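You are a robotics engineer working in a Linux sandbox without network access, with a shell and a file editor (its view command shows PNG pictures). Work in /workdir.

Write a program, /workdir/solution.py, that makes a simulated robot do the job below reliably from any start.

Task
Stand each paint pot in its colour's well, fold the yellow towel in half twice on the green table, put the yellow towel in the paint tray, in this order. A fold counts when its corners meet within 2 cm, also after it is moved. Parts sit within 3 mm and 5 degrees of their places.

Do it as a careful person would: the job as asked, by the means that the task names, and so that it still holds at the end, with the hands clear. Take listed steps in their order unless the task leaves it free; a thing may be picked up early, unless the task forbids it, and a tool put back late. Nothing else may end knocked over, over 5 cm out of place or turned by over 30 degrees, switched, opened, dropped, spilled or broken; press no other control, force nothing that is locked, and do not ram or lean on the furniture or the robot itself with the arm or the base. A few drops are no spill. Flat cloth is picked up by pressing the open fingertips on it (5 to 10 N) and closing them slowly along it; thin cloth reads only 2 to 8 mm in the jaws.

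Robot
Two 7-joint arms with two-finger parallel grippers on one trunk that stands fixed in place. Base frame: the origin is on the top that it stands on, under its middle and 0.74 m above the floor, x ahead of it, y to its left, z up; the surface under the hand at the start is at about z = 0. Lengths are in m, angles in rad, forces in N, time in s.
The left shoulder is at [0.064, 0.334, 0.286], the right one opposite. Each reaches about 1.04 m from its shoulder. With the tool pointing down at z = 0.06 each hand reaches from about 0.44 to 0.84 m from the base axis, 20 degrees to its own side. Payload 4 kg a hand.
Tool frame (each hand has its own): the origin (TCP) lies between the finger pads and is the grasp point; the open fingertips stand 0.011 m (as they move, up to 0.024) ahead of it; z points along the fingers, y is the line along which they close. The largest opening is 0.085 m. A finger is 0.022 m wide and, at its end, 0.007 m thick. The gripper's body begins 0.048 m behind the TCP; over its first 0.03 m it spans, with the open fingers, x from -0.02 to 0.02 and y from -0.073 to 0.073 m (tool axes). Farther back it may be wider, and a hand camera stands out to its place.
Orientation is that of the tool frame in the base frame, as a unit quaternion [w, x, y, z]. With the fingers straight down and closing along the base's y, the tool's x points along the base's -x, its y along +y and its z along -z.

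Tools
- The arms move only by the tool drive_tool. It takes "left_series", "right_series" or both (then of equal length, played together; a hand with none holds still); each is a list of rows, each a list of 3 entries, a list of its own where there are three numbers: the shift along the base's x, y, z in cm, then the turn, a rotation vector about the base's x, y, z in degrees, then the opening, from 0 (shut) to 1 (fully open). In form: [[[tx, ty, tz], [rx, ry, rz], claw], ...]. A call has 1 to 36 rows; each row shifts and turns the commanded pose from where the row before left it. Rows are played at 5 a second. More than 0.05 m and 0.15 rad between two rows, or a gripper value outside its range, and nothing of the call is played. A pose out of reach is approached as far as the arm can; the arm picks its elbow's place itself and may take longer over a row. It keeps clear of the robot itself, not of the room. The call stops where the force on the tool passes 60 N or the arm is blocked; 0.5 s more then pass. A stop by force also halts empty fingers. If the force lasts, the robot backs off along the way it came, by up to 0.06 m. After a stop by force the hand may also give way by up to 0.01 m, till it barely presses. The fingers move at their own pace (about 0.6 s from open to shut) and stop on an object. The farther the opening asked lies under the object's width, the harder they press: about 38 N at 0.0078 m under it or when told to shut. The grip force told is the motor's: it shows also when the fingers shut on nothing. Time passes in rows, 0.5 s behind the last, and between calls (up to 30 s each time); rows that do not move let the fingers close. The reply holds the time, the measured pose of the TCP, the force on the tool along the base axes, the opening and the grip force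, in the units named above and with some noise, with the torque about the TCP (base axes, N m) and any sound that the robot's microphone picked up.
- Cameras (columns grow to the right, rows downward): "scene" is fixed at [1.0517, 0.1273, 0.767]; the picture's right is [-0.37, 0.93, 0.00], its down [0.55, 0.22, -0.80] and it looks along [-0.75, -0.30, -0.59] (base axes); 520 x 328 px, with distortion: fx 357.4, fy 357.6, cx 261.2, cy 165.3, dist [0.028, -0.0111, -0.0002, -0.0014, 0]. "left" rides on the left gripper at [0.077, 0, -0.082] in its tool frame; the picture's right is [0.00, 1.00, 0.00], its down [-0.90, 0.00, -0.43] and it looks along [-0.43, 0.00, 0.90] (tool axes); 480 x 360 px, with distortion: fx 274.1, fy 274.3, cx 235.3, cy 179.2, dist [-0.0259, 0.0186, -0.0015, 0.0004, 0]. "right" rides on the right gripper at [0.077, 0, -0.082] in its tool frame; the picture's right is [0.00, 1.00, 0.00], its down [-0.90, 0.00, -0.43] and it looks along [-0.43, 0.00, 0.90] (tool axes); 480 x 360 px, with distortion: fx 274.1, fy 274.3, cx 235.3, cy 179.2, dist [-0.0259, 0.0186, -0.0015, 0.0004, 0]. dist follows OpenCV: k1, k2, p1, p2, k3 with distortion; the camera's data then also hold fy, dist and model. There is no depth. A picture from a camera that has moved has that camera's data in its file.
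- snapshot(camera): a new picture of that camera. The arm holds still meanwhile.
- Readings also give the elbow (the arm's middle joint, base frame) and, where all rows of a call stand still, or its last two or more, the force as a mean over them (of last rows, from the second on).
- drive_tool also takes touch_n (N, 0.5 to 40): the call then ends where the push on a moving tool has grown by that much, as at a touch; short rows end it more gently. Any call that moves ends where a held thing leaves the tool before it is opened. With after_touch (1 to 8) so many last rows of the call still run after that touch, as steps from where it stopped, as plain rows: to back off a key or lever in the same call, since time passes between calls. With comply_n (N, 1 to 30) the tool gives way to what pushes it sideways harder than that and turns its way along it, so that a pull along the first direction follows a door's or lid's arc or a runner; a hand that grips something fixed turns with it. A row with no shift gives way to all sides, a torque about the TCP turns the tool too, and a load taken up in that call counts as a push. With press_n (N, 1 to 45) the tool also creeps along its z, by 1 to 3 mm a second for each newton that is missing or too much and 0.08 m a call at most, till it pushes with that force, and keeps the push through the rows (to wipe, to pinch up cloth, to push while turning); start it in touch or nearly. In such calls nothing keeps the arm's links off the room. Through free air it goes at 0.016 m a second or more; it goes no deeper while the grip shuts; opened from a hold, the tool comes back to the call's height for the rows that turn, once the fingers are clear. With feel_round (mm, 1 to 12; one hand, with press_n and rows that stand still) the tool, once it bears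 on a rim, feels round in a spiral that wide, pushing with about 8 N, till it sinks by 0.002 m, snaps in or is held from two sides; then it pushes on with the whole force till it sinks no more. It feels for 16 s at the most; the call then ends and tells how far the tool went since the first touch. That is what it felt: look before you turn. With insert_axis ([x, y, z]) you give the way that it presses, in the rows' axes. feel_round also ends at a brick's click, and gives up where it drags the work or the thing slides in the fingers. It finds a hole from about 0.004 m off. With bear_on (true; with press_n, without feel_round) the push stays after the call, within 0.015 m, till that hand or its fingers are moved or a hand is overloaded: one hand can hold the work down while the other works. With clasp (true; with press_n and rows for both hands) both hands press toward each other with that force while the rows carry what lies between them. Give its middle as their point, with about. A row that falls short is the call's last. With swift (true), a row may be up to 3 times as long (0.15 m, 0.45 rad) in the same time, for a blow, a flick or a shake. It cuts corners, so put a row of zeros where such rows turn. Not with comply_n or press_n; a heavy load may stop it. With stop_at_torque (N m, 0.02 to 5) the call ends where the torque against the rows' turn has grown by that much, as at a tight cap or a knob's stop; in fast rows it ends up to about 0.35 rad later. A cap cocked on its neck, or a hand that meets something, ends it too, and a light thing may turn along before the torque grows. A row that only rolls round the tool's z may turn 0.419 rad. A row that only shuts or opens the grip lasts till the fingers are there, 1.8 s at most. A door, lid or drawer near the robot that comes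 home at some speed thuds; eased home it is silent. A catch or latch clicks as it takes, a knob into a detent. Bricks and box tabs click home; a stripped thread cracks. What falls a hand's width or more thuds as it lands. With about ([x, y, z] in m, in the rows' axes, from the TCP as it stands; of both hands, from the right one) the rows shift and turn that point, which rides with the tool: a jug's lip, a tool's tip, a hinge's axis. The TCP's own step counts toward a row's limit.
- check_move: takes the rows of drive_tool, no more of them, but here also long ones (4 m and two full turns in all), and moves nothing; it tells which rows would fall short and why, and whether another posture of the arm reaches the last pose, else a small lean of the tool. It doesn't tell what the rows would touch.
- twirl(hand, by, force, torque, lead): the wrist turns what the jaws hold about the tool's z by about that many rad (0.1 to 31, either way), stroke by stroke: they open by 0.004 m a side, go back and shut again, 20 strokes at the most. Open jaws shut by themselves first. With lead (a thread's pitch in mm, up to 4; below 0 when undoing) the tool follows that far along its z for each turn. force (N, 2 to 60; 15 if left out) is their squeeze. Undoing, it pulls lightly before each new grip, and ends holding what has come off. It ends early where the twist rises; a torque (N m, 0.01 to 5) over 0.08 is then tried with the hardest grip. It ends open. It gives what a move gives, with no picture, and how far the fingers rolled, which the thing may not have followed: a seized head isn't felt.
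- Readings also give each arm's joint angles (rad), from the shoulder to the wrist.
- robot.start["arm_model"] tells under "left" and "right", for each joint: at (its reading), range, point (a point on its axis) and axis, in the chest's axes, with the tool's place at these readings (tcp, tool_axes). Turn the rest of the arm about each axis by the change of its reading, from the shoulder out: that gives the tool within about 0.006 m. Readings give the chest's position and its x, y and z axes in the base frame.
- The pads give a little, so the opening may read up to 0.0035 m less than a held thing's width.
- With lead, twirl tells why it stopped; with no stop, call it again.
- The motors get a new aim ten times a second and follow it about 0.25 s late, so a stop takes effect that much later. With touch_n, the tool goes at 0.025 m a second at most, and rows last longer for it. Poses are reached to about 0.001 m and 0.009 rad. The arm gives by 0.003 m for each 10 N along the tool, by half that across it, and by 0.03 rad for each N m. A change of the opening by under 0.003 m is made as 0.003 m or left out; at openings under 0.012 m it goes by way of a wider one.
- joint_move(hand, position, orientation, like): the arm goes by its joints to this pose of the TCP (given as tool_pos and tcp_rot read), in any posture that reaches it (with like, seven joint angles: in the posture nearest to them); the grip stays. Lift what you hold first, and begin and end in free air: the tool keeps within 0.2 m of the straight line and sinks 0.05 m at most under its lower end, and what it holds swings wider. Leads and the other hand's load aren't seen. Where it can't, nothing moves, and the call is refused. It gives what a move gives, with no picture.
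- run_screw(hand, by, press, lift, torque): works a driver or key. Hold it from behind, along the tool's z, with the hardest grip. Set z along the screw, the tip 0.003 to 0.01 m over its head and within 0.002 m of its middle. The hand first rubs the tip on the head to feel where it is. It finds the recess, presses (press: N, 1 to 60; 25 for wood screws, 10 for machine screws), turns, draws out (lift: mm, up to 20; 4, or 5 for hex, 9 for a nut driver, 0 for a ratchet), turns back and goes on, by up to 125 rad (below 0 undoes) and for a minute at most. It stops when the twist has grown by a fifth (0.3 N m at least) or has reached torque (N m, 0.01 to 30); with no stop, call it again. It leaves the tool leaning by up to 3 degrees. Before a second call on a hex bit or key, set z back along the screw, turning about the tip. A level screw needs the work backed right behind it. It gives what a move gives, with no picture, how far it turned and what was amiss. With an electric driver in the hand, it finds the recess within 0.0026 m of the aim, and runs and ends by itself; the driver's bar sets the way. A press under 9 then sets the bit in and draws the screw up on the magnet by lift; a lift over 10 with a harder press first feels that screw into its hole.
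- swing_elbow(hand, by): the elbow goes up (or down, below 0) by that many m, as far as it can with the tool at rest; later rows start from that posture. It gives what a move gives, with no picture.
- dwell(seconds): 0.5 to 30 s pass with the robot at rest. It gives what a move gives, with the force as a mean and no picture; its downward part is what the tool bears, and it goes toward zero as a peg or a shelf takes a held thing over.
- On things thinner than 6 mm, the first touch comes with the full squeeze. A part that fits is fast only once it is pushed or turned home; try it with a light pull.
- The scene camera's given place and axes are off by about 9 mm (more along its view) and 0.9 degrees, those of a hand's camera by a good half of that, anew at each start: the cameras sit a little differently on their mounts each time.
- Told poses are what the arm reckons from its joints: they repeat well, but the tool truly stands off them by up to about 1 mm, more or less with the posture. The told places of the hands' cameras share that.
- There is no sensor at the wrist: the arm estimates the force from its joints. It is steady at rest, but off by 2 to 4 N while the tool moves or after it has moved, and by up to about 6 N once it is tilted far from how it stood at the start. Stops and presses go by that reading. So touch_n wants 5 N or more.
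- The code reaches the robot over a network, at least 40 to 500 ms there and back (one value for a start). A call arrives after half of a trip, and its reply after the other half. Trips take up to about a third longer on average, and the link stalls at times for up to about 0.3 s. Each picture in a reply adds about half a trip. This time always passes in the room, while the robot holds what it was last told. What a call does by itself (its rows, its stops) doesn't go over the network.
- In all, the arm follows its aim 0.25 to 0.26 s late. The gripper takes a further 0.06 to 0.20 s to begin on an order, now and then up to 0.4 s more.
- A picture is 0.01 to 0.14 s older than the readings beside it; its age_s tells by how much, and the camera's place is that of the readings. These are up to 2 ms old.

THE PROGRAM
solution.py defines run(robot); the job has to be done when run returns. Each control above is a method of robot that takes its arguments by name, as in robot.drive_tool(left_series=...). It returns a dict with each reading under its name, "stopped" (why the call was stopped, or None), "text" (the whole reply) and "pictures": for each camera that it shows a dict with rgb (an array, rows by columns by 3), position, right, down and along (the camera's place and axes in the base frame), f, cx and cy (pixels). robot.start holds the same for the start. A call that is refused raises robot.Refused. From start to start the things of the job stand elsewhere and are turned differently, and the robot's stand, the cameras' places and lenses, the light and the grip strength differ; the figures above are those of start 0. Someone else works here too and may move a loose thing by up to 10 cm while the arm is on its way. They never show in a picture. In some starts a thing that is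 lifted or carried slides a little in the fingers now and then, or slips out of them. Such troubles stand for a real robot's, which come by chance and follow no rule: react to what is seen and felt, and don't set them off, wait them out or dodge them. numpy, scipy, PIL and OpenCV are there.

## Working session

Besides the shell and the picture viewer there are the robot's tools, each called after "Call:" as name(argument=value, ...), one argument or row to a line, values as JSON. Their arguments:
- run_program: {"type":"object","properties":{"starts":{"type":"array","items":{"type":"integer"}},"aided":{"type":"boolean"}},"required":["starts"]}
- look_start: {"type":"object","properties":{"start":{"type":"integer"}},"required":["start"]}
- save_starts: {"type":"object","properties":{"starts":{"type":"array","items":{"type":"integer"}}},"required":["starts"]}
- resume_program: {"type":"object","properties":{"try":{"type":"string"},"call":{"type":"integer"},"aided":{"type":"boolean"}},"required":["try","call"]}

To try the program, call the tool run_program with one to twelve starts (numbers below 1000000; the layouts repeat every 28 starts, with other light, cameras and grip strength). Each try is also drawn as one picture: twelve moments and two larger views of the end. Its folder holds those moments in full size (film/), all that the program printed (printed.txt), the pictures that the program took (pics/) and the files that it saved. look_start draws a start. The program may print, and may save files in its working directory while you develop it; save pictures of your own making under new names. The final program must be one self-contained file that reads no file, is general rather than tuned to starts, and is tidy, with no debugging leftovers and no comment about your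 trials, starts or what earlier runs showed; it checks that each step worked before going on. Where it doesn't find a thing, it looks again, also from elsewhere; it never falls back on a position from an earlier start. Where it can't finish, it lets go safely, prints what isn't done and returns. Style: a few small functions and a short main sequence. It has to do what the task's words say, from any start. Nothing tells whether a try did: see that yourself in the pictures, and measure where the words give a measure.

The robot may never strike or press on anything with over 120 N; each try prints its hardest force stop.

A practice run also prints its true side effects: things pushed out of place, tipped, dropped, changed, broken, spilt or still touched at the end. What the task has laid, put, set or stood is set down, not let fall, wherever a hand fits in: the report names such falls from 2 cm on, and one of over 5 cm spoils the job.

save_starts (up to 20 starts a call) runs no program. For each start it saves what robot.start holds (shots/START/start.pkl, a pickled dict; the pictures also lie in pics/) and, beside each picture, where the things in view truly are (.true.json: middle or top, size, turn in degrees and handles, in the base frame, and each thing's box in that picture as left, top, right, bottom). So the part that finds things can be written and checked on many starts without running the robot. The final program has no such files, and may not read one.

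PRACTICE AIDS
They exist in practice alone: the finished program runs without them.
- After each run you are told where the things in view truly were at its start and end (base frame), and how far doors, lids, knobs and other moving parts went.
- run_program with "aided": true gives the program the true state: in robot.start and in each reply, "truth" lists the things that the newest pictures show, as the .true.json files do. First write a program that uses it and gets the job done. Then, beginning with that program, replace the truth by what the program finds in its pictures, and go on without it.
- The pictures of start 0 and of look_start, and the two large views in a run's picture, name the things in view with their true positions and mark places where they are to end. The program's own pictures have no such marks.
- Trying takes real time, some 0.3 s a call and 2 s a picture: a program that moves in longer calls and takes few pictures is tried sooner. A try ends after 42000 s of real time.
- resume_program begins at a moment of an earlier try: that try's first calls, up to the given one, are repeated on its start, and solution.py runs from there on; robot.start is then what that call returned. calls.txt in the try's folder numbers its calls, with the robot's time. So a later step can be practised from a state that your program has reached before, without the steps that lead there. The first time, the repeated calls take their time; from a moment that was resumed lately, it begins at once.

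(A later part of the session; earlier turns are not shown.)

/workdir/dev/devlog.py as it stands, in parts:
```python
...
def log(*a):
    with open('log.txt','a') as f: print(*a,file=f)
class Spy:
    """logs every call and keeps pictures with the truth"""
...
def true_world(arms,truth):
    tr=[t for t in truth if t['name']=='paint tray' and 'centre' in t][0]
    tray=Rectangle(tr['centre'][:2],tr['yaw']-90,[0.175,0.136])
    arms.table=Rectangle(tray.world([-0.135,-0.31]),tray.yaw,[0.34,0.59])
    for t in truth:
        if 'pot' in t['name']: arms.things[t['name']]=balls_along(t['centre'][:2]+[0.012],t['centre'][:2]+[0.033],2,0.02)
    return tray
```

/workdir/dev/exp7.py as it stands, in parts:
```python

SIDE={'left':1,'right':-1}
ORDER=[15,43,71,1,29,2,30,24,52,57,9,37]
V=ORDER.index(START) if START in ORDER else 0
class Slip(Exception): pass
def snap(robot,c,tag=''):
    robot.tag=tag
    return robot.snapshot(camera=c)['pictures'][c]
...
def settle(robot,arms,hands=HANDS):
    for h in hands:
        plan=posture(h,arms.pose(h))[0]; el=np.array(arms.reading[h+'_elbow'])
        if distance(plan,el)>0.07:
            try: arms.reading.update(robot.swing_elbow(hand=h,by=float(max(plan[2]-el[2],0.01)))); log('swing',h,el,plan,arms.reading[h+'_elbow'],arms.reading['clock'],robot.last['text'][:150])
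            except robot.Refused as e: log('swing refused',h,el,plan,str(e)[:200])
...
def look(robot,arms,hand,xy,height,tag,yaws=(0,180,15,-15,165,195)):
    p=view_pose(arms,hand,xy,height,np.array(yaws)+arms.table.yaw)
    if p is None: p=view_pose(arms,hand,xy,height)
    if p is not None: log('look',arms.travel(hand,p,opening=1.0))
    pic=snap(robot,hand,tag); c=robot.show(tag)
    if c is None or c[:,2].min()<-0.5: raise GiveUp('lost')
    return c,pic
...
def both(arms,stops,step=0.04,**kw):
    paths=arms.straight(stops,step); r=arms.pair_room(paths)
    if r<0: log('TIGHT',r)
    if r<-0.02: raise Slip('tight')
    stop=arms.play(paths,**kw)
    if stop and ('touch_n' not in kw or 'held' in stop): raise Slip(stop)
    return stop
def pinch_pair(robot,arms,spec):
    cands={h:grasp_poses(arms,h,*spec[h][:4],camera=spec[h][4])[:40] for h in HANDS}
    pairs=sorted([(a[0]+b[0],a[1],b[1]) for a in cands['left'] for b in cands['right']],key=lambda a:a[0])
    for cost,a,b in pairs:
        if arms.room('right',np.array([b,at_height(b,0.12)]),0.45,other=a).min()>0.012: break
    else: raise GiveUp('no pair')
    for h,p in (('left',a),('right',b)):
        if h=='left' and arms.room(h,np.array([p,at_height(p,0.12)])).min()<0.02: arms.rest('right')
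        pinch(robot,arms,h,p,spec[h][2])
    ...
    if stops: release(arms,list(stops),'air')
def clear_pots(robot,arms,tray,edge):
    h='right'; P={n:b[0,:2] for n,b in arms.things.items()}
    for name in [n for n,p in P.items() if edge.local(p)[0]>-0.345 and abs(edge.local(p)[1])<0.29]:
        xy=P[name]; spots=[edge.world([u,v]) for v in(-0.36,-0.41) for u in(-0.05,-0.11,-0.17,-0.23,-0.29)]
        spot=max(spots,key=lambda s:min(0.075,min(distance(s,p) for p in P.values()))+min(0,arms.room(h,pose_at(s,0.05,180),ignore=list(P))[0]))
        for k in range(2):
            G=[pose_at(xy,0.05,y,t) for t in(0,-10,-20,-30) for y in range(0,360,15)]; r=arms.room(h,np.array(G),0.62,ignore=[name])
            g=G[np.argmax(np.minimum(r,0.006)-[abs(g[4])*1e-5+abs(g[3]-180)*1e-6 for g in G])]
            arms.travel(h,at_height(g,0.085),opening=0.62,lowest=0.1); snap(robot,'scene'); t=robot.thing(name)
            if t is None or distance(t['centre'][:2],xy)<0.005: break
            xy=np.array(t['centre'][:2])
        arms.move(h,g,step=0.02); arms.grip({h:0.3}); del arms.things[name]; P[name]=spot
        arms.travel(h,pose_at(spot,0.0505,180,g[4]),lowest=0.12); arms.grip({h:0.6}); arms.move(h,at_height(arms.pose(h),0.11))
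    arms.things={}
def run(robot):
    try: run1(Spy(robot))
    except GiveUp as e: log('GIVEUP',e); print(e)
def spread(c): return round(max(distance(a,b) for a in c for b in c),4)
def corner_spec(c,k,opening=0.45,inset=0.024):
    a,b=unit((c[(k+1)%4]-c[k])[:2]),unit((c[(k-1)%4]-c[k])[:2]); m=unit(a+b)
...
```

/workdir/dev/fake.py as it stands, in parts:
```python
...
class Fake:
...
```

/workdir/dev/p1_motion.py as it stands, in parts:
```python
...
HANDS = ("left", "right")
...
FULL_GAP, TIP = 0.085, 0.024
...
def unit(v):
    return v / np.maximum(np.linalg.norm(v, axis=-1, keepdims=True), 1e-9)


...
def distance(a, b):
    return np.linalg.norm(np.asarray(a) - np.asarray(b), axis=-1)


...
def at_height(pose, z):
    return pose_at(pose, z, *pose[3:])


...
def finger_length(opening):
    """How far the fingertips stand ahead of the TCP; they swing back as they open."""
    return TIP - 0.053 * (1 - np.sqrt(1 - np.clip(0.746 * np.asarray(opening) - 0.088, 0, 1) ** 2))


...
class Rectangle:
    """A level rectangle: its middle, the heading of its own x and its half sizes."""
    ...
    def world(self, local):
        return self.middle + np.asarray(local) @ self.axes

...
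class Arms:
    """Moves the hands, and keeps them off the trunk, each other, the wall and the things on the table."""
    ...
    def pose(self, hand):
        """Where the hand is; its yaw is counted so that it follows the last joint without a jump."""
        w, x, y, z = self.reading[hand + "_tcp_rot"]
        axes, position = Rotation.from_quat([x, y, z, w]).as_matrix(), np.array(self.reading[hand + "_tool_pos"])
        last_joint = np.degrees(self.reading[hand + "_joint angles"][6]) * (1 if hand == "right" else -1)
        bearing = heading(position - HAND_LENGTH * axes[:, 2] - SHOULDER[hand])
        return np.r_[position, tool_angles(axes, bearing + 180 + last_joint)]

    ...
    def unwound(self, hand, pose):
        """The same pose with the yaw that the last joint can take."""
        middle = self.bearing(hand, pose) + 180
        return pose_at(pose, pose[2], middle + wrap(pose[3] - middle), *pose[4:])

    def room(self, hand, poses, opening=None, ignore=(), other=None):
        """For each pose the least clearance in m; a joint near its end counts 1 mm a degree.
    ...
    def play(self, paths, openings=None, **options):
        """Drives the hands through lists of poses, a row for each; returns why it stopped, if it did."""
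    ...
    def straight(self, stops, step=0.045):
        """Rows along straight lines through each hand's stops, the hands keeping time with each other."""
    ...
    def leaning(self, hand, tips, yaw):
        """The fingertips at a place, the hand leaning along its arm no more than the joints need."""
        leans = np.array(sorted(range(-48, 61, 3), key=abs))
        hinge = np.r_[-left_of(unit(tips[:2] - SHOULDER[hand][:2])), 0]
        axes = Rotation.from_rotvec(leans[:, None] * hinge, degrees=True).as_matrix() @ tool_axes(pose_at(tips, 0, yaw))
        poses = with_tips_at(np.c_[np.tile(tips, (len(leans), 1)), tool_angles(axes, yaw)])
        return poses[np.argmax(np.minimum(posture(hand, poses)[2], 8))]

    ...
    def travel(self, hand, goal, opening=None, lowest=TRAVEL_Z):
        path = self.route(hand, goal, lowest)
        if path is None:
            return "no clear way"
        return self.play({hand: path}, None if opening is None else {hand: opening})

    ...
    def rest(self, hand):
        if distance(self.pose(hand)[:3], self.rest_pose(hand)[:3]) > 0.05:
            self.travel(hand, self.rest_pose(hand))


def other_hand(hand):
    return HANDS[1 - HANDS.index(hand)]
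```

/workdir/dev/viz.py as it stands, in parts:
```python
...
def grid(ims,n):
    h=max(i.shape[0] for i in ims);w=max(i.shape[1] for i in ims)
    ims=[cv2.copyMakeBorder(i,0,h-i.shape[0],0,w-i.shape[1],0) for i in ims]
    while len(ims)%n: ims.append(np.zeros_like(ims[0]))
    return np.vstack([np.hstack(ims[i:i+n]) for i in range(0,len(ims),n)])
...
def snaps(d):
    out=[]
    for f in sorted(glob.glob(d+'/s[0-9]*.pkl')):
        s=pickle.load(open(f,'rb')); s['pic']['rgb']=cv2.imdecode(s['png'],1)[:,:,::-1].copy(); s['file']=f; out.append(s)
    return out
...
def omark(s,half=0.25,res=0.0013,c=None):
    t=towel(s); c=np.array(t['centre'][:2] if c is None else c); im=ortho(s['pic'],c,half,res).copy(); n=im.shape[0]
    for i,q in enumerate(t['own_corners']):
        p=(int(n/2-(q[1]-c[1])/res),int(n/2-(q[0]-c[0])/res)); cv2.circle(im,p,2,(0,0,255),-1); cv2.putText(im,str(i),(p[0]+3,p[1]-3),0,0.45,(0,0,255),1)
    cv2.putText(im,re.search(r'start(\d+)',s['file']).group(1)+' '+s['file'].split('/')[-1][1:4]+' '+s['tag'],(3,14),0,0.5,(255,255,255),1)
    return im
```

```bash
cd /workdir; python3 - <<'E'
s=open('dev/exp7.py').read()
a=s.index('class Slip'); b=s.index('def pinch_pair'); c=s.index('def clear_pots'); d=s.index('def run(robot)')
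open('dev/common.py','w').write("\nSIDE={'left':1,'right':-1}\n"+s[a:b]+s[c:d]+'''def run(robot):
    try: run1(Spy(robot))
    except GiveUp as e: log('GIVEUP',e); print(e)
    except Slip as e: log('SLIP',e); print(e)
''')
E
cat > dev/exp8.py <<'E'

ORDER=[1,9,15,27,24,3,5,10,14,22,25,26]
V=ORDER.index(START%28) if START%28 in ORDER else 0
def stroke_poses(arms,strokes,z):
    """for each hand poses along its stroke, yaws chosen for room"""
    options={}
    for h,(a,b) in strokes.items():
        options[h]=[]
        for yaw in range(0,360,30):
            P=np.array([arms.unwound(h,arms.leaning(h,np.r_[a+(b-a)*t,z],yaw)) for t in np.linspace(0,1,4)])
            if np.ptp(P[:,3])>90: continue
            r=arms.room(h,P,other=False).min()
            if r>0: options[h].append((abs(P[0,3]-arms.pose(h)[3])/90+np.abs(P[:,4:]).sum()/40,P))
    best=None
    for ca,A in options['left']:
        for cb,B in options['right']:
            r=min(arms.room('left',A,other=B).min(),0.03)
            if r>0 and (best is None or ca+cb-r*50<best[0]): best=(ca+cb-r*50,A,B)
    if best is None: raise Slip('no stroke')
    return dict(left=best[1],right=best[2])
def drag(robot,arms,strokes,press,opening):
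    P=stroke_poses(arms,strokes,0.004+finger_length(opening)-TIP)
    for h in HANDS:
        if arms.room(h,at_height(P[h][0],0.11))[0]<0.01: arms.rest(other_hand(h))
        stop=arms.travel(h,at_height(P[h][0],0.11),opening=opening,lowest=0.12)
        if stop: raise Slip(stop)
    both(arms,{h:[P[h][0]] for h in HANDS},0.025)
    arms.play({h:np.array([arms.pose(h)]*4) for h in HANDS},press_n=press)
    paths=arms.straight({h:[p+[0,0,arms.pose(h)[2]-P[h][0,2],0,0,0] for p in P[h][1:]] for h in HANDS},0.02)
    log('DRAG',strokes,arms.play(paths,press_n=press)); snap(robot,'scene','dragged')
    both(arms,{h:[at_height(arms.pose(h),0.11)] for h in HANDS})
def run1(robot):
    arms=Arms(robot); tray=true_world(arms,robot.truth)
    B=tray.middle[1]>0.45; edge=Rectangle(tray.world([0.205,-0.47 if B else -0.39]),tray.yaw,[0,0]); eye='left' if tray.middle[1]>0.25 else 'right'
    clear_pots(robot,arms,tray,edge); arms.rest(other_hand(eye)); settle(robot,arms)
    def see(tag,xy=None,height=0.42):
        if distance(arms.pose(other_hand(eye))[:2],edge.world([-0.15,0]))<0.42: arms.rest(other_hand(eye))
        c,pic=look(robot,arms,eye,edge.world([-0.15,0]) if xy is None else xy,height,tag); return c,outline(pic,arms,tray)
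    c,pts=see('heap',np.array([t for t in robot.start['truth'] if 'towel' in t['name']][0]['centre'][:2]),0.38)
    press,opening,inset=[(5,0,0.015),(10,0,0.015),(7,0.4,0.025)][V%3]
    for k in range(4):
        s=1 if k%2==0 else -1; strokes={}
        for h in HANDS:
            corner=np.array([-SIDE[h]*s*0.135,SIDE[h]*0.185]); target=edge.world(corner+[-0.155,0]); d=unit(target-edge.world([-0.155,0]))
            p=pts[np.argmax(pts@d)]; m=unit(pts[distance(pts,p)<0.05].mean(0)-p); strokes[h]=(p+inset*m,target)
        drag(robot,arms,strokes,press,opening)
        c,pts=see('spread')
E
cat > dev/fake8.py <<'E'
import sys; sys.path.insert(0,'/workdir/dev')
from fake import *
import cv2
class F(Fake):
    def swing_elbow(s,**k): return dict(s.r,text='')
    def drive_tool(s,**kw): return dict(Fake.drive_tool(s,**kw),stopped=None)
for n in sys.argv[1:]:
    d=f'/tmp/fake_start{n}'; os.system(f'rm -rf {d}; mkdir -p {d}'); os.chdir(d)
    spec=importlib.util.spec_from_file_location('sol','/workdir/solution.py');mod=importlib.util.module_from_spec(spec);spec.loader.exec_module(mod)
    f=F(int(n)%28,mod); spy=mod.Spy(f)
    def outline(pic,arms,tray):
        t=[t for t in f.truth if t['name']=='yellow towel'][0]
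        g=np.mgrid[-0.3:1:0.004,-0.8:0.8:0.004].reshape(2,-1).T; P=cv2.convexHull(np.float32(t['corners'])[:,:2].copy())[:,0]
        cr=np.array([(b-a)[0]*(g-a)[:,1]-(b-a)[1]*(g-a)[:,0] for a,b in zip(P,np.roll(P,1,0))]); return g[(cr>=0).all(0)|(cr<=0).all(0)]
    mod.outline=outline
    try: mod.run1(spy)
    except (mod.GiveUp,mod.Slip) as e: print('giveup',e)
    print(n,'clock',f.r['clock'],flush=True); os.system('grep -E "TIGHT|SLIP|no clear" log.txt')
E
cat dev/p1_motion.py dev/devlog.py dev/common.py dev/exp8.py > solution.py; python3 dev/fake8.py 1 9 15 27 24 3 5 10 14 22 25 26
```

```text
giveup no stroke
1 clock 67.9
giveup no stroke
9 clock 68.7
15 clock 127.90000000000013
27 clock 156.60000000000002
24 clock 137.4000000000001
giveup no stroke
3 clock 79.70000000000005
5 clock 143.5000000000001
10 clock 180.19999999999993
14 clock 154.80000000000004
22 clock 156.30000000000015
25 clock 186.20000000000005
26 clock 157.00000000000003
```

```bash
cd /workdir; sed -i 's/for k in range(4):/for k in range(3):/' dev/exp8.py; cat dev/p1_motion.py dev/devlog.py dev/common.py dev/exp8.py > solution.py
```

```text
(no output)
```

Call:
run_program(
  starts=[1,9,15,27,24,3,5,10,14],
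  aided=true,
)

```text
start 1: the program ran to its end; ended at 120 s after 56 calls; force stops 0; side effects: none; picture: runs/013_start1/film.png
truly, at the start (base frame, m): yellow paint pot middle [0.449, -0.435, 0.024], turned -30.0 degrees; orange paint pot middle [0.24, -0.523, 0.024], turned 116.0 degrees; red paint pot middle [0.236, -0.662, 0.024], turned 3.0 degrees; pink paint pot middle [0.328, -0.601, 0.024], turned 136.0 degrees; purple paint pot middle [0.445, -0.72, 0.024], turned -179.0 degrees; blue paint pot middle [0.256, -0.385, 0.024], turned 142.0 degrees; teal paint pot middle [0.12, -0.574, 0.024], turned -56.0 degrees; green paint pot middle [0.351, -0.737, 0.024], turned 108.0 degrees; black paint pot middle [0.165, -0.727, 0.024], turned -89.0 degrees; yellow towel middle [0.243, -0.219, 0.021], its own corners [[0.277, -0.342, 0.001], [0.295, -0.209, 0.001], [0.166, -0.125, 0.001], [0.218, -0.331, 0.001]], 26% lying open; paint tray top [0.286, 0.135, 0.005], turned 90.0 degrees; folded orange shirt middle [0.279, -1.07, 0.031], turned 91.0 degrees; folded orange shirt middle [0.276, -1.074, 0.01], turned 89.0 degrees; paint tray middle [0.286, 0.11, 0.013], turned 90.0 degrees
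truly, at the end (base frame, m): yellow paint pot middle [0.442, -0.64, 0.024], turned -31.0 degrees; orange paint pot middle [0.382, -0.639, 0.024], turned 116.0 degrees; red paint pot middle [0.236, -0.662, 0.024], turned 3.0 degrees; pink paint pot middle [0.328, -0.601, 0.024], turned 136.0 degrees; purple paint pot middle [0.445, -0.72, 0.024], turned -179.0 degrees; blue paint pot middle [0.32, -0.691, 0.024], turned 142.0 degrees; teal paint pot middle [0.12, -0.574, 0.024], turned -56.0 degrees; green paint pot middle [0.351, -0.737, 0.024], turned 108.0 degrees; black paint pot middle [0.165, -0.727, 0.024], turned -89.0 degrees; yellow towel middle [0.314, -0.281, 0.006], its own corners [[0.481, -0.455, 0.003], [0.329, -0.204, 0.001], [0.191, -0.117, 0.001], [0.19, -0.441, 0.001]], 63% lying open; green table top [0.151, -0.2, 0.0], turned -90.0 degrees; paint tray top [0.286, 0.135, 0.005], turned 90.0 degrees

start 9: the program ran to its end; ended at 142 s after 59 calls; force stops 0; side effects: none; picture: runs/013_start9/film.png
truly, at the start (base frame, m): yellow paint pot middle [0.381, -0.569, 0.024], turned 129.0 degrees; orange paint pot middle [0.265, -0.616, 0.024], turned -10.0 degrees; red paint pot middle [0.264, -0.401, 0.024], turned 143.0 degrees; pink paint pot middle [0.137, -0.543, 0.024], turned 122.0 degrees; purple paint pot middle [0.381, -0.733, 0.024], turned -64.0 degrees; blue paint pot middle [0.153, -0.705, 0.024], turned 39.0 degrees; teal paint pot middle [0.364, -0.637, 0.024], turned 113.0 degrees; green paint pot middle [0.148, -0.432, 0.024], turned 10.0 degrees; black paint pot middle [0.027, -0.553, 0.024], turned 95.0 degrees; yellow towel middle [0.204, -0.199, 0.022], its own corners [[0.194, -0.337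, 0.001], [0.252, -0.198, 0.001], [0.155, -0.095, 0.001], [0.127, -0.241, 0.001]], 22% lying open; paint tray top [0.286, 0.135, 0.005], turned 90.0 degrees; paint tray middle [0.286, 0.11, 0.013], turned 90.0 degrees
truly, at the end (base frame, m): yellow paint pot middle [0.442, -0.64, 0.024], turned 128.0 degrees; orange paint pot middle [0.265, -0.616, 0.024], turned -10.0 degrees; red paint pot middle [0.263, -0.69, 0.024], turned 144.0 degrees; pink paint pot middle [0.137, -0.543, 0.024], turned 122.0 degrees; purple paint pot middle [0.381, -0.733, 0.024], turned -64.0 degrees; blue paint pot middle [0.153, -0.705, 0.024], turned 39.0 degrees; teal paint pot middle [0.364, -0.637, 0.024], turned 113.0 degrees; green paint pot middle [0.202, -0.64, 0.024], turned 82.0 degrees; black paint pot middle [0.027, -0.553, 0.024], turned 95.0 degrees; yellow towel middle [0.313, -0.294, 0.005], its own corners [[0.477, -0.466, 0.001], [0.419, -0.244, 0.002], [0.187, -0.097, 0.001], [0.185, -0.457, 0.001]], 68% lying open; green table top [0.151, -0.2, 0.0], turned -90.0 degrees; paint tray top [0.286, 0.135, 0.005], turned 90.0 degrees

start 15: the program ran to its end; ended at 123 s after 52 calls; force stops 0; side effects: none; picture: runs/013_start15/film.png
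truly, at the start (base frame, m): yellow paint pot middle [0.317, -0.434, 0.024], turned 69.0 degrees; orange paint pot middle [0.144, -0.506, 0.024], turned 111.0 degrees; red paint pot middle [0.34, -0.521, 0.024], turned 62.0 degrees; pink paint pot middle [0.033, -0.429, 0.024], turned -97.0 degrees; purple paint pot middle [0.299, -0.651, 0.024], turned 166.0 degrees; blue paint pot middle [0.36, -0.582, 0.024], turned -98.0 degrees; teal paint pot middle [0.072, -0.574, 0.024], turned -1.0 degrees; green paint pot middle [0.194, -0.614, 0.024], turned 19.0 degrees; black paint pot middle [0.112, -0.651, 0.024], turned 96.0 degrees; yellow towel middle [0.251, -0.197, 0.02], its own corners [[0.212, -0.323, 0.001], [0.312, -0.217, 0.001], [0.255, -0.065, 0.001], [0.129, -0.248, 0.001]], 29% lying open; green table top [0.151, -0.2, 0.0], turned -90.0 degrees; paint tray top [0.286, 0.135, 0.005], turned 90.0 degrees; paint tray middle [0.286, 0.11, 0.013], turned 90.0 degrees; folded orange shirt middle [0.279, -1.07, 0.031], turned 91.0 degrees; folded orange shirt middle [0.276, -1.074, 0.01], turned 89.0 degrees
truly, at the end (base frame, m): yellow paint pot middle [0.442, -0.64, 0.024], turned 97.0 degrees; orange paint pot middle [0.144, -0.506, 0.024], turned 111.0 degrees; red paint pot middle [0.383, -0.69, 0.024], turned 61.0 degrees; pink paint pot middle [0.033, -0.429, 0.024], turned -97.0 degrees; purple paint pot middle [0.299, -0.651, 0.024], turned 166.0 degrees; blue paint pot middle [0.36, -0.582, 0.024], turned -98.0 degrees; teal paint pot middle [0.072, -0.574, 0.024], turned -1.0 degrees; green paint pot middle [0.194, -0.614, 0.024], turned 19.0 degrees; black paint pot middle [0.112, -0.651, 0.024], turned 96.0 degrees; yellow towel middle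 [0.334, -0.279, 0.003], its own corners [[0.488, -0.468, 0.001], [0.461, -0.164, 0.001], [0.185, -0.104, 0.001], [0.201, -0.456, 0.001]], 80% lying open; green table top [0.151, -0.2, 0.0], turned -90.0 degrees; paint tray top [0.286, 0.135, 0.005], turned 90.0 degrees

start 27: the program ran to its end; ended at 146 s after 63 calls; force stops 0; side effects: none; picture: runs/013_start27/film.png
truly, at the start (base frame, m): yellow paint pot middle [0.246, -0.743, 0.024], turned 103.0 degrees; orange paint pot middle [0.134, -0.61, 0.024], turned -173.0 degrees; red paint pot middle [0.474, -0.562, 0.024], turned -29.0 degrees; pink paint pot middle [0.186, -0.689, 0.024], turned -163.0 degrees; purple paint pot middle [0.407, -0.448, 0.024], turned 71.0 degrees; blue paint pot middle [0.041, -0.505, 0.024], turned 72.0 degrees; teal paint pot middle [0.15, -0.35, 0.024], turned 74.0 degrees; green paint pot middle [0.217, -0.564, 0.024], turned -30.0 degrees; black paint pot middle [0.301, -0.572, 0.024], turned 126.0 degrees; yellow towel middle [0.245, -0.243, 0.025], its own corners [[0.186, -0.343, 0.001], [0.29, -0.253, 0.001], [0.253, -0.119, 0.001], [0.113, -0.267, 0.001]], 23% lying open; green table top [0.151, -0.2, 0.0], turned -90.0 degrees; paint tray top [0.286, 0.135, 0.005], turned 90.0 degrees; paint tray middle [0.286, 0.11, 0.013], turned 90.0 degrees; folded orange shirt middle [0.279, -1.07, 0.031], turned 91.0 degrees
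truly, at the end (base frame, m): yellow paint pot middle [0.246, -0.743, 0.024], turned 103.0 degrees; orange paint pot middle [0.134, -0.61, 0.024], turned -173.0 degrees; red paint pot middle [0.442, -0.64, 0.024], turned -28.0 degrees; pink paint pot middle [0.186, -0.689, 0.024], turned -163.0 degrees; purple paint pot middle [0.261, -0.64, 0.024], turned 71.0 degrees; blue paint pot middle [0.041, -0.505, 0.024], turned 72.0 degrees; teal paint pot middle [0.38, -0.69, 0.024], turned 90.0 degrees; green paint pot middle [0.321, -0.64, 0.024], turned -30.0 degrees; black paint pot middle [0.301, -0.572, 0.024], turned 126.0 degrees; yellow towel middle [0.305, -0.294, 0.006], its own corners [[0.478, -0.464, 0.001], [0.344, -0.24, 0.001], [0.19, -0.093, 0.001], [0.188, -0.45, 0.001]], 62% lying open; green table top [0.151, -0.2, 0.0], turned -90.0 degrees; paint tray top [0.286, 0.135, 0.005], turned 90.0 degrees

start 24: the program ran to its end; ended at 127 s after 62 calls; force stops 0; side effects: none; picture: runs/013_start24/film.png
truly, at the start (base frame, m): yellow paint pot middle [0.082, -0.035, 0.024], turned -12.0 degrees; orange paint pot middle [0.159, -0.208, 0.024], turned 170.0 degrees; red paint pot middle [0.17, -0.108, 0.024], turned -161.0 degrees; pink paint pot middle [0.107, -0.136, 0.024], turned 37.0 degrees; purple paint pot middle [0.331, -0.345, 0.024], turned -150.0 degrees; blue paint pot middle [0.017, -0.126, 0.024], turned -130.0 degrees; teal paint pot middle [0.35, -0.235, 0.024], turned -105.0 degrees; green paint pot middle [0.141, -0.303, 0.024], turned -115.0 degrees; black paint pot middle [0.254, -0.042, 0.024], turned 83.0 degrees; yellow towel middle [0.215, 0.22, 0.021], its own corners [[0.182, 0.098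, 0.001], [0.265, 0.205, 0.001], [0.209, 0.343, 0.001], [0.174, 0.138, 0.003]], 24% lying open; green table top [0.151, 0.2, 0.0], turned -90.0 degrees; paint tray top [0.286, 0.535, 0.005], turned 90.0 degrees; paint tray middle [0.286, 0.51, 0.013], turned 90.0 degrees
truly, at the end (base frame, m): yellow paint pot middle [0.082, -0.035, 0.024], turned -12.0 degrees; orange paint pot middle [0.441, -0.314, 0.024], turned 154.0 degrees; red paint pot middle [0.219, -0.218, 0.017], turned 165.0 degrees; pink paint pot middle [0.107, -0.136, 0.024], turned 37.0 degrees; purple paint pot middle [0.331, -0.345, 0.024], turned -150.0 degrees; blue paint pot middle [0.017, -0.126, 0.024], turned -130.0 degrees; teal paint pot middle [0.381, -0.321, 0.024], turned -105.0 degrees; green paint pot middle [0.141, -0.303, 0.024], turned -115.0 degrees; black paint pot middle [0.44, -0.37, 0.024], turned 83.0 degrees; yellow towel middle [0.339, 0.048, 0.006], its own corners [[0.48, -0.153, 0.001], [0.452, 0.127, 0.001], [0.196, 0.214, 0.001], [0.281, -0.042, 0.004]], 67% lying open; green table top [0.151, 0.2, 0.0], turned -90.0 degrees; paint tray top [0.286, 0.535, 0.005], turned 90.0 degrees; folded orange shirt middle [0.279, -0.67, 0.031], turned 91.0 degrees; folded orange shirt middle [0.276, -0.674, 0.01], turned 89.0 degrees

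start 3: the program ran to its end; ended at 147 s after 63 calls; force stops 0; side effects: none; picture: runs/013_start3/film.png
truly, at the start (base frame, m): yellow paint pot middle [0.438, -0.488, 0.024], turned -142.0 degrees; orange paint pot middle [0.264, -0.609, 0.024], turned -32.0 degrees; red paint pot middle [0.352, -0.596, 0.024], turned 91.0 degrees; pink paint pot middle [0.087, -0.505, 0.024], turned 115.0 degrees; purple paint pot middle [0.424, -0.589, 0.024], turned 55.0 degrees; blue paint pot middle [0.184, -0.558, 0.024], turned 179.0 degrees; teal paint pot middle [0.219, -0.426, 0.024], turned -169.0 degrees; green paint pot middle [0.335, -0.402, 0.024], turned 161.0 degrees; black paint pot middle [0.062, -0.598, 0.024], turned -78.0 degrees; yellow towel middle [0.228, -0.175, 0.022], its own corners [[0.235, -0.297, 0.001], [0.276, -0.164, 0.001], [0.188, -0.057, 0.001], [0.143, -0.253, 0.001]], 25% lying open; green table top [0.151, -0.2, 0.0], turned -90.0 degrees; paint tray top [0.286, 0.135, 0.005], turned 90.0 degrees; paint tray middle [0.286, 0.11, 0.013], turned 90.0 degrees; folded orange shirt middle [0.279, -1.07, 0.031], turned 91.0 degrees; folded orange shirt middle [0.276, -1.074, 0.01], turned 89.0 degrees
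truly, at the end (base frame, m): yellow paint pot middle [0.441, -0.69, 0.024], turned -141.0 degrees; orange paint pot middle [0.264, -0.609, 0.024], turned -32.0 degrees; red paint pot middle [0.352, -0.596, 0.024], turned 91.0 degrees; pink paint pot middle [0.087, -0.505, 0.024], turned 115.0 degrees; purple paint pot middle [0.424, -0.589, 0.024], turned 55.0 degrees; blue paint pot middle [0.321, -0.69, 0.024], turned 179.0 degrees; teal paint pot middle [0.202, -0.69, 0.024], turned -170.0 degrees; green paint pot middle [0.382, -0.69, 0.024], turned 161.0 degrees; black paint pot middle [0.062, -0.598, 0.024], turned -78.0 degrees; yellow towel middle [0.319, -0.284, 0.005], its own corners [[0.489, -0.446, 0.001], [0.411, -0.238, 0.002], [0.179, -0.089, 0.001], [0.237, -0.441, 0.001]], 62% lying open; green table top [0.151, -0.2, 0.0], turned -90.0 degrees; paint tray top [0.286, 0.135, 0.005], turned 90.0 degrees

start 5: the program ran to its end; ended at 134 s after 63 calls; force stops 0; side effects: none; picture: runs/013_start5/film.png
truly, at the start (base frame, m): yellow paint pot middle [0.369, -0.648, 0.024], turned 160.0 degrees; orange paint pot middle [0.358, -0.532, 0.024], turned 157.0 degrees; red paint pot middle [0.138, -0.622, 0.024], turned 101.0 degrees; pink paint pot middle [0.062, -0.524, 0.024], turned -138.0 degrees; purple paint pot middle [0.449, -0.59, 0.024], turned -146.0 degrees; blue paint pot middle [0.231, -0.624, 0.024], turned 47.0 degrees; teal paint pot middle [0.256, -0.389, 0.024], turned -82.0 degrees; green paint pot middle [0.241, -0.55, 0.024], turned 96.0 degrees; black paint pot middle [0.371, -0.439, 0.024], turned -137.0 degrees; yellow towel middle [0.283, -0.225, 0.023], its own corners [[0.27,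 -0.358, 0.001], [0.337, -0.225, 0.001], [0.255, -0.1, 0.001], [0.178, -0.272, 0.001]], 24% lying open; green table top [0.151, -0.2, 0.0], turned -90.0 degrees; paint tray top [0.286, 0.135, 0.005], turned 90.0 degrees; paint tray middle [0.286, 0.11, 0.013], turned 90.0 degrees
truly, at the end (base frame, m): yellow paint pot middle [0.369, -0.648, 0.024], turned 160.0 degrees; orange paint pot middle [0.441, -0.69, 0.024], turned 158.0 degrees; red paint pot middle [0.138, -0.622, 0.024], turned 101.0 degrees; pink paint pot middle [0.062, -0.524, 0.024], turned -138.0 degrees; purple paint pot middle [0.449, -0.59, 0.024], turned -146.0 degrees; blue paint pot middle [0.231, -0.624, 0.024], turned 47.0 degrees; teal paint pot middle [0.215, -0.511, 0.024], turned -78.0 degrees; green paint pot middle [0.322, -0.691, 0.024], turned 96.0 degrees; black paint pot middle [0.26, -0.692, 0.024], turned -135.0 degrees; yellow towel middle [0.341, -0.25, 0.006], its own corners [[0.475, -0.461, 0.002], [0.471, -0.136, 0.002], [0.191, -0.086, 0.001], [0.208, -0.349, 0.001]], 64% lying open; green table top [0.151, -0.2, 0.0], turned -90.0 degrees; paint tray top [0.286, 0.135, 0.005], turned 90.0 degrees

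start 10: the program ran to its end; ended at 133 s after 64 calls; force stops 0; side effects: none; picture: runs/013_start10/film.png
truly, at the start (base frame, m): yellow paint pot middle [0.242, -0.597, 0.024], turned 34.0 degrees; orange paint pot middle [0.449, -0.527, 0.024], turned -44.0 degrees; red paint pot middle [0.449, -0.461, 0.024], turned 117.0 degrees; pink paint pot middle [0.343, -0.46, 0.024], turned 173.0 degrees; purple paint pot middle [0.181, -0.547, 0.024], turned 69.0 degrees; blue paint pot middle [0.123, -0.653, 0.024], turned -117.0 degrees; teal paint pot middle [0.41, -0.602, 0.024], turned -2.0 degrees; green paint pot middle [0.108, -0.434, 0.024], turned -154.0 degrees; black paint pot middle [0.393, -0.709, 0.024], turned -19.0 degrees; yellow towel middle [0.272, -0.275, 0.023], its own corners [[0.292, -0.394, 0.001], [0.327, -0.255, 0.001], [0.206, -0.165, 0.001], [0.199, -0.353, 0.001]], 26% lying open; green table top [0.151, -0.2, 0.0], turned -90.0 degrees; paint tray top [0.286, 0.135, 0.005], turned 90.0 degrees; paint tray middle [0.286, 0.11, 0.013], turned 90.0 degrees; folded orange shirt middle [0.279, -1.07, 0.031], turned 91.0 degrees; folded orange shirt middle [0.276, -1.074, 0.01], turned 89.0 degrees
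truly, at the end (base frame, m): yellow paint pot middle [0.242, -0.597, 0.024], turned 34.0 degrees; orange paint pot middle [0.321, -0.64, 0.024], turned -29.0 degrees; red paint pot middle [0.261, -0.69, 0.024], turned 117.0 degrees; pink paint pot middle [0.201, -0.69, 0.024], turned 172.0 degrees; purple paint pot middle [0.441, -0.691, 0.024], turned 68.0 degrees; blue paint pot middle [0.123, -0.653, 0.024], turned -117.0 degrees; teal paint pot middle [0.41, -0.602, 0.024], turned -2.0 degrees; green paint pot middle [0.108, -0.434, 0.024], turned -154.0 degrees; black paint pot middle [0.393, -0.709, 0.024], turned -19.0 degrees; yellow towel middle [0.312, -0.281, 0.005], its own corners [[0.473, -0.463, 0.001], [0.401, -0.254, 0.001], [0.188, -0.089, 0.001], [0.199, -0.431, 0.001]], 70% lying open; green table top [0.151, -0.2, 0.0], turned -90.0 degrees; paint tray top [0.286, 0.135, 0.005], turned 90.0 degrees

start 14: the program ran to its end; ended at 132 s after 64 calls; force stops 0; side effects: none; picture: runs/013_start14/film.png
truly, at the start (base frame, m): yellow paint pot middle [0.452, -0.594, 0.024], turned 26.0 degrees; orange paint pot middle [0.186, -0.423, 0.024], turned 129.0 degrees; red paint pot middle [0.444, -0.397, 0.024], turned 144.0 degrees; pink paint pot middle [0.119, -0.554, 0.024], turned 94.0 degrees; purple paint pot middle [0.19, -0.734, 0.024], turned -39.0 degrees; blue paint pot middle [0.341, -0.729, 0.024], turned -56.0 degrees; teal paint pot middle [0.242, -0.523, 0.024], turned -67.0 degrees; green paint pot middle [0.187, -0.584, 0.024], turned 85.0 degrees; black paint pot middle [0.455, -0.467, 0.024], turned 151.0 degrees; yellow towel middle [0.306, -0.305, 0.024], its own corners [[0.279, -0.43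, 0.001], [0.346, -0.306, 0.001], [0.277, -0.188, 0.001], [0.213, -0.348, 0.001]], 21% lying open; green table top [0.151, -0.2, 0.0], turned -90.0 degrees; paint tray top [0.286, 0.135, 0.005], turned 90.0 degrees; paint tray middle [0.286, 0.11, 0.013], turned 90.0 degrees; folded orange shirt middle [0.279, -1.07, 0.031], turned 91.0 degrees; folded orange shirt middle [0.276, -1.074, 0.01], turned 89.0 degrees
truly, at the end (base frame, m): yellow paint pot middle [0.392, -0.531, 0.024], turned 25.0 degrees; orange paint pot middle [0.381, -0.64, 0.024], turned 129.0 degrees; red paint pot middle [0.261, -0.639, 0.024], turned 144.0 degrees; pink paint pot middle [0.119, -0.554, 0.024], turned 94.0 degrees; purple paint pot middle [0.19, -0.734, 0.024], turned -39.0 degrees; blue paint pot middle [0.341, -0.729, 0.024], turned -56.0 degrees; teal paint pot middle [0.441, -0.69, 0.024], turned -66.0 degrees; green paint pot middle [0.187, -0.584, 0.024], turned 85.0 degrees; black paint pot middle [0.32, -0.639, 0.024], turned 151.0 degrees; yellow towel middle [0.342, -0.276, 0.004], its own corners [[0.484, -0.477, 0.001], [0.475, -0.136, 0.001], [0.189, -0.11, 0.001], [0.204, -0.439, 0.001]], 78% lying open; green table top [0.151, -0.2, 0.0], turned -90.0 degrees; paint tray top [0.286, 0.135, 0.005], turned 90.0 degrees
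```

```bash
cd /workdir; cat > /tmp/a.py <<'E'
import sys; sys.path.insert(0,'dev')
from viz import *
ims=[]
for n in (1,9,15,27,24,3,5,10,14):
    S=[s for s in snaps(f'runs/013_start{n}') if s['tag'] in('spread',)]
    for s in S: ims.append(omark(s,0.27,0.00205,c=[0.33,0.04 if n==24 else -0.28]))
cv2.imwrite('viz/a.png',grid(ims,6))
E
python3 /tmp/a.py; grep -A3 -B3 DRAG runs/013_start15/log.txt | cut -c1-260 | head -40
```

```text
[25] t=55.8 r=198 R 4 {'press_n': 7} [0.2606, -0.2866, 0.0286] F [1.3, 2.7, 6.9] gap 0.0346 q [-0.0, 0.6, -0.3, 2.3, 0.3, 0.5, -0.5]  
[26] t=59.5 r=277 L 15 {'press_n': 7} [0.2037, -0.0978, 0.0252] F [4.2, -3.5, 4.8] gap 0.0352 q [1.6, 0.8, 0.5, 1.9, -0.6, 0.7, -1.8]  
[26] t=59.5 r=277 R 15 {'press_n': 7} [0.469, -0.4635, 0.0264] F [-3.2, 4.8, 8.1] gap 0.0346 q [-0.5, 0.7, -0.3, 1.9, 0.4, 0.6, -0.0]  
DRAG {'left': (array([ 0.2687, -0.0747]), array([ 0.201, -0.095])), 'right': (array([ 0.2532, -0.2887]), array([ 0.471, -0.465]))} None
[27] snap scene dragged
[28] t=61.2 r=310 L 3  [0.2006, -0.0952, 0.1064] F [-0.9, -1.5, -1.3] gap 0.0346 q [1.6, 0.6, 0.6, 1.8, -0.5, 0.9, -1.9]  
[28] t=61.2 r=310 R 3  [0.4699, -0.4654, 0.1089] F [-0.3, 1.5, 0.7] gap 0.0339 q [-0.6, 0.6, -0.4, 1.8, 0.3, 0.8, 0.0]  
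--
[36] t=86.6 r=433 R 4 {'press_n': 7} [0.2773, -0.3917, 0.0275] F [1.1, 0.6, 6.7] gap 0.0339 q [-0.5, 0.6, -0.2, 2.3, 0.3, 0.5, -0.5]  
[37] t=89.7 r=502 L 12 {'press_n': 7} [0.4704, -0.0967, 0.0243] F [-0.6, -1.5, 9.0] gap 0.0352 q [1.1, 1.0, 0.7, 1.3, -0.7, 1.0, -1.4]  
[37] t=89.7 r=502 R 12 {'press_n': 7} [0.2064, -0.4701, 0.0255] F [3.0, 3.1, 4.4] gap 0.0346 q [-1.0, 0.6, -0.3, 2.3, 0.3, 0.5, -0.1]  
DRAG {'left': (array([ 0.3048, -0.1766]), array([ 0.471, -0.095])), 'right': (array([ 0.2719, -0.3903]), array([ 0.201, -0.465]))} None
[38] snap scene dragged
[39] t=91.2 r=518 L 3  [0.4697, -0.0947, 0.1063] F [-0.4, 0.4, -0.4] gap 0.0346 q [1.2, 0.9, 0.7, 1.2, -0.6, 1.2, -1.4]  
[39] t=91.2 r=518 R 3  [0.2059, -0.4702, 0.1095] F [0.5, 2.1, 0.5] gap 0.0339 q [-1.1, 0.4, -0.4, 2.3, 0.2, 0.8, 0.0]  
--
[46] t=111.1 r=610 R 4 {'press_n': 7} [0.4594, -0.4643, 0.0253] F [-0.2, 1.1, 8.1] gap 0.0339 q [-0.7, 0.8, -0.6, 1.9, 0.7, 0.6, -0.8]  
[47] t=113.5 r=650 L 9 {'press_n': 7} [0.2021, -0.0961, 0.0249] F [3.2, 0.7, 6.3] gap 0.0349 q [1.7, 0.8, 0.6, 1.9, -0.7, 0.7, -1.7]  
[47] t=113.5 r=650 R 9 {'press_n': 7} [0.4704, -0.4651, 0.0253] F [-1.2, 0.6, 7.4] gap 0.0339 q [-0.7, 0.8, -0.6, 1.9, 0.7, 0.7, -0.8]  
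DRAG {'left': (array([ 0.3728, -0.091 ]), array([ 0.201, -0.095])), 'right': (array([ 0.4585, -0.4644]), array([ 0.471, -0.465]))} None
[48] snap scene dragged
[49] t=115.2 r=669 L 3  [0.2004, -0.0941, 0.1073] F [-0.4, -1.4, -0.6] gap 0.0346 q [1.7, 0.7, 0.7, 1.8, -0.6, 0.9, -1.8]  
[49] t=115.2 r=669 R 3  [0.471, -0.465, 0.1073] F [0.2, 1.9, 0.0] gap 0.0336 q [-0.8, 0.7, -0.7, 1.8, 0.5, 0.9, -0.7]  
```

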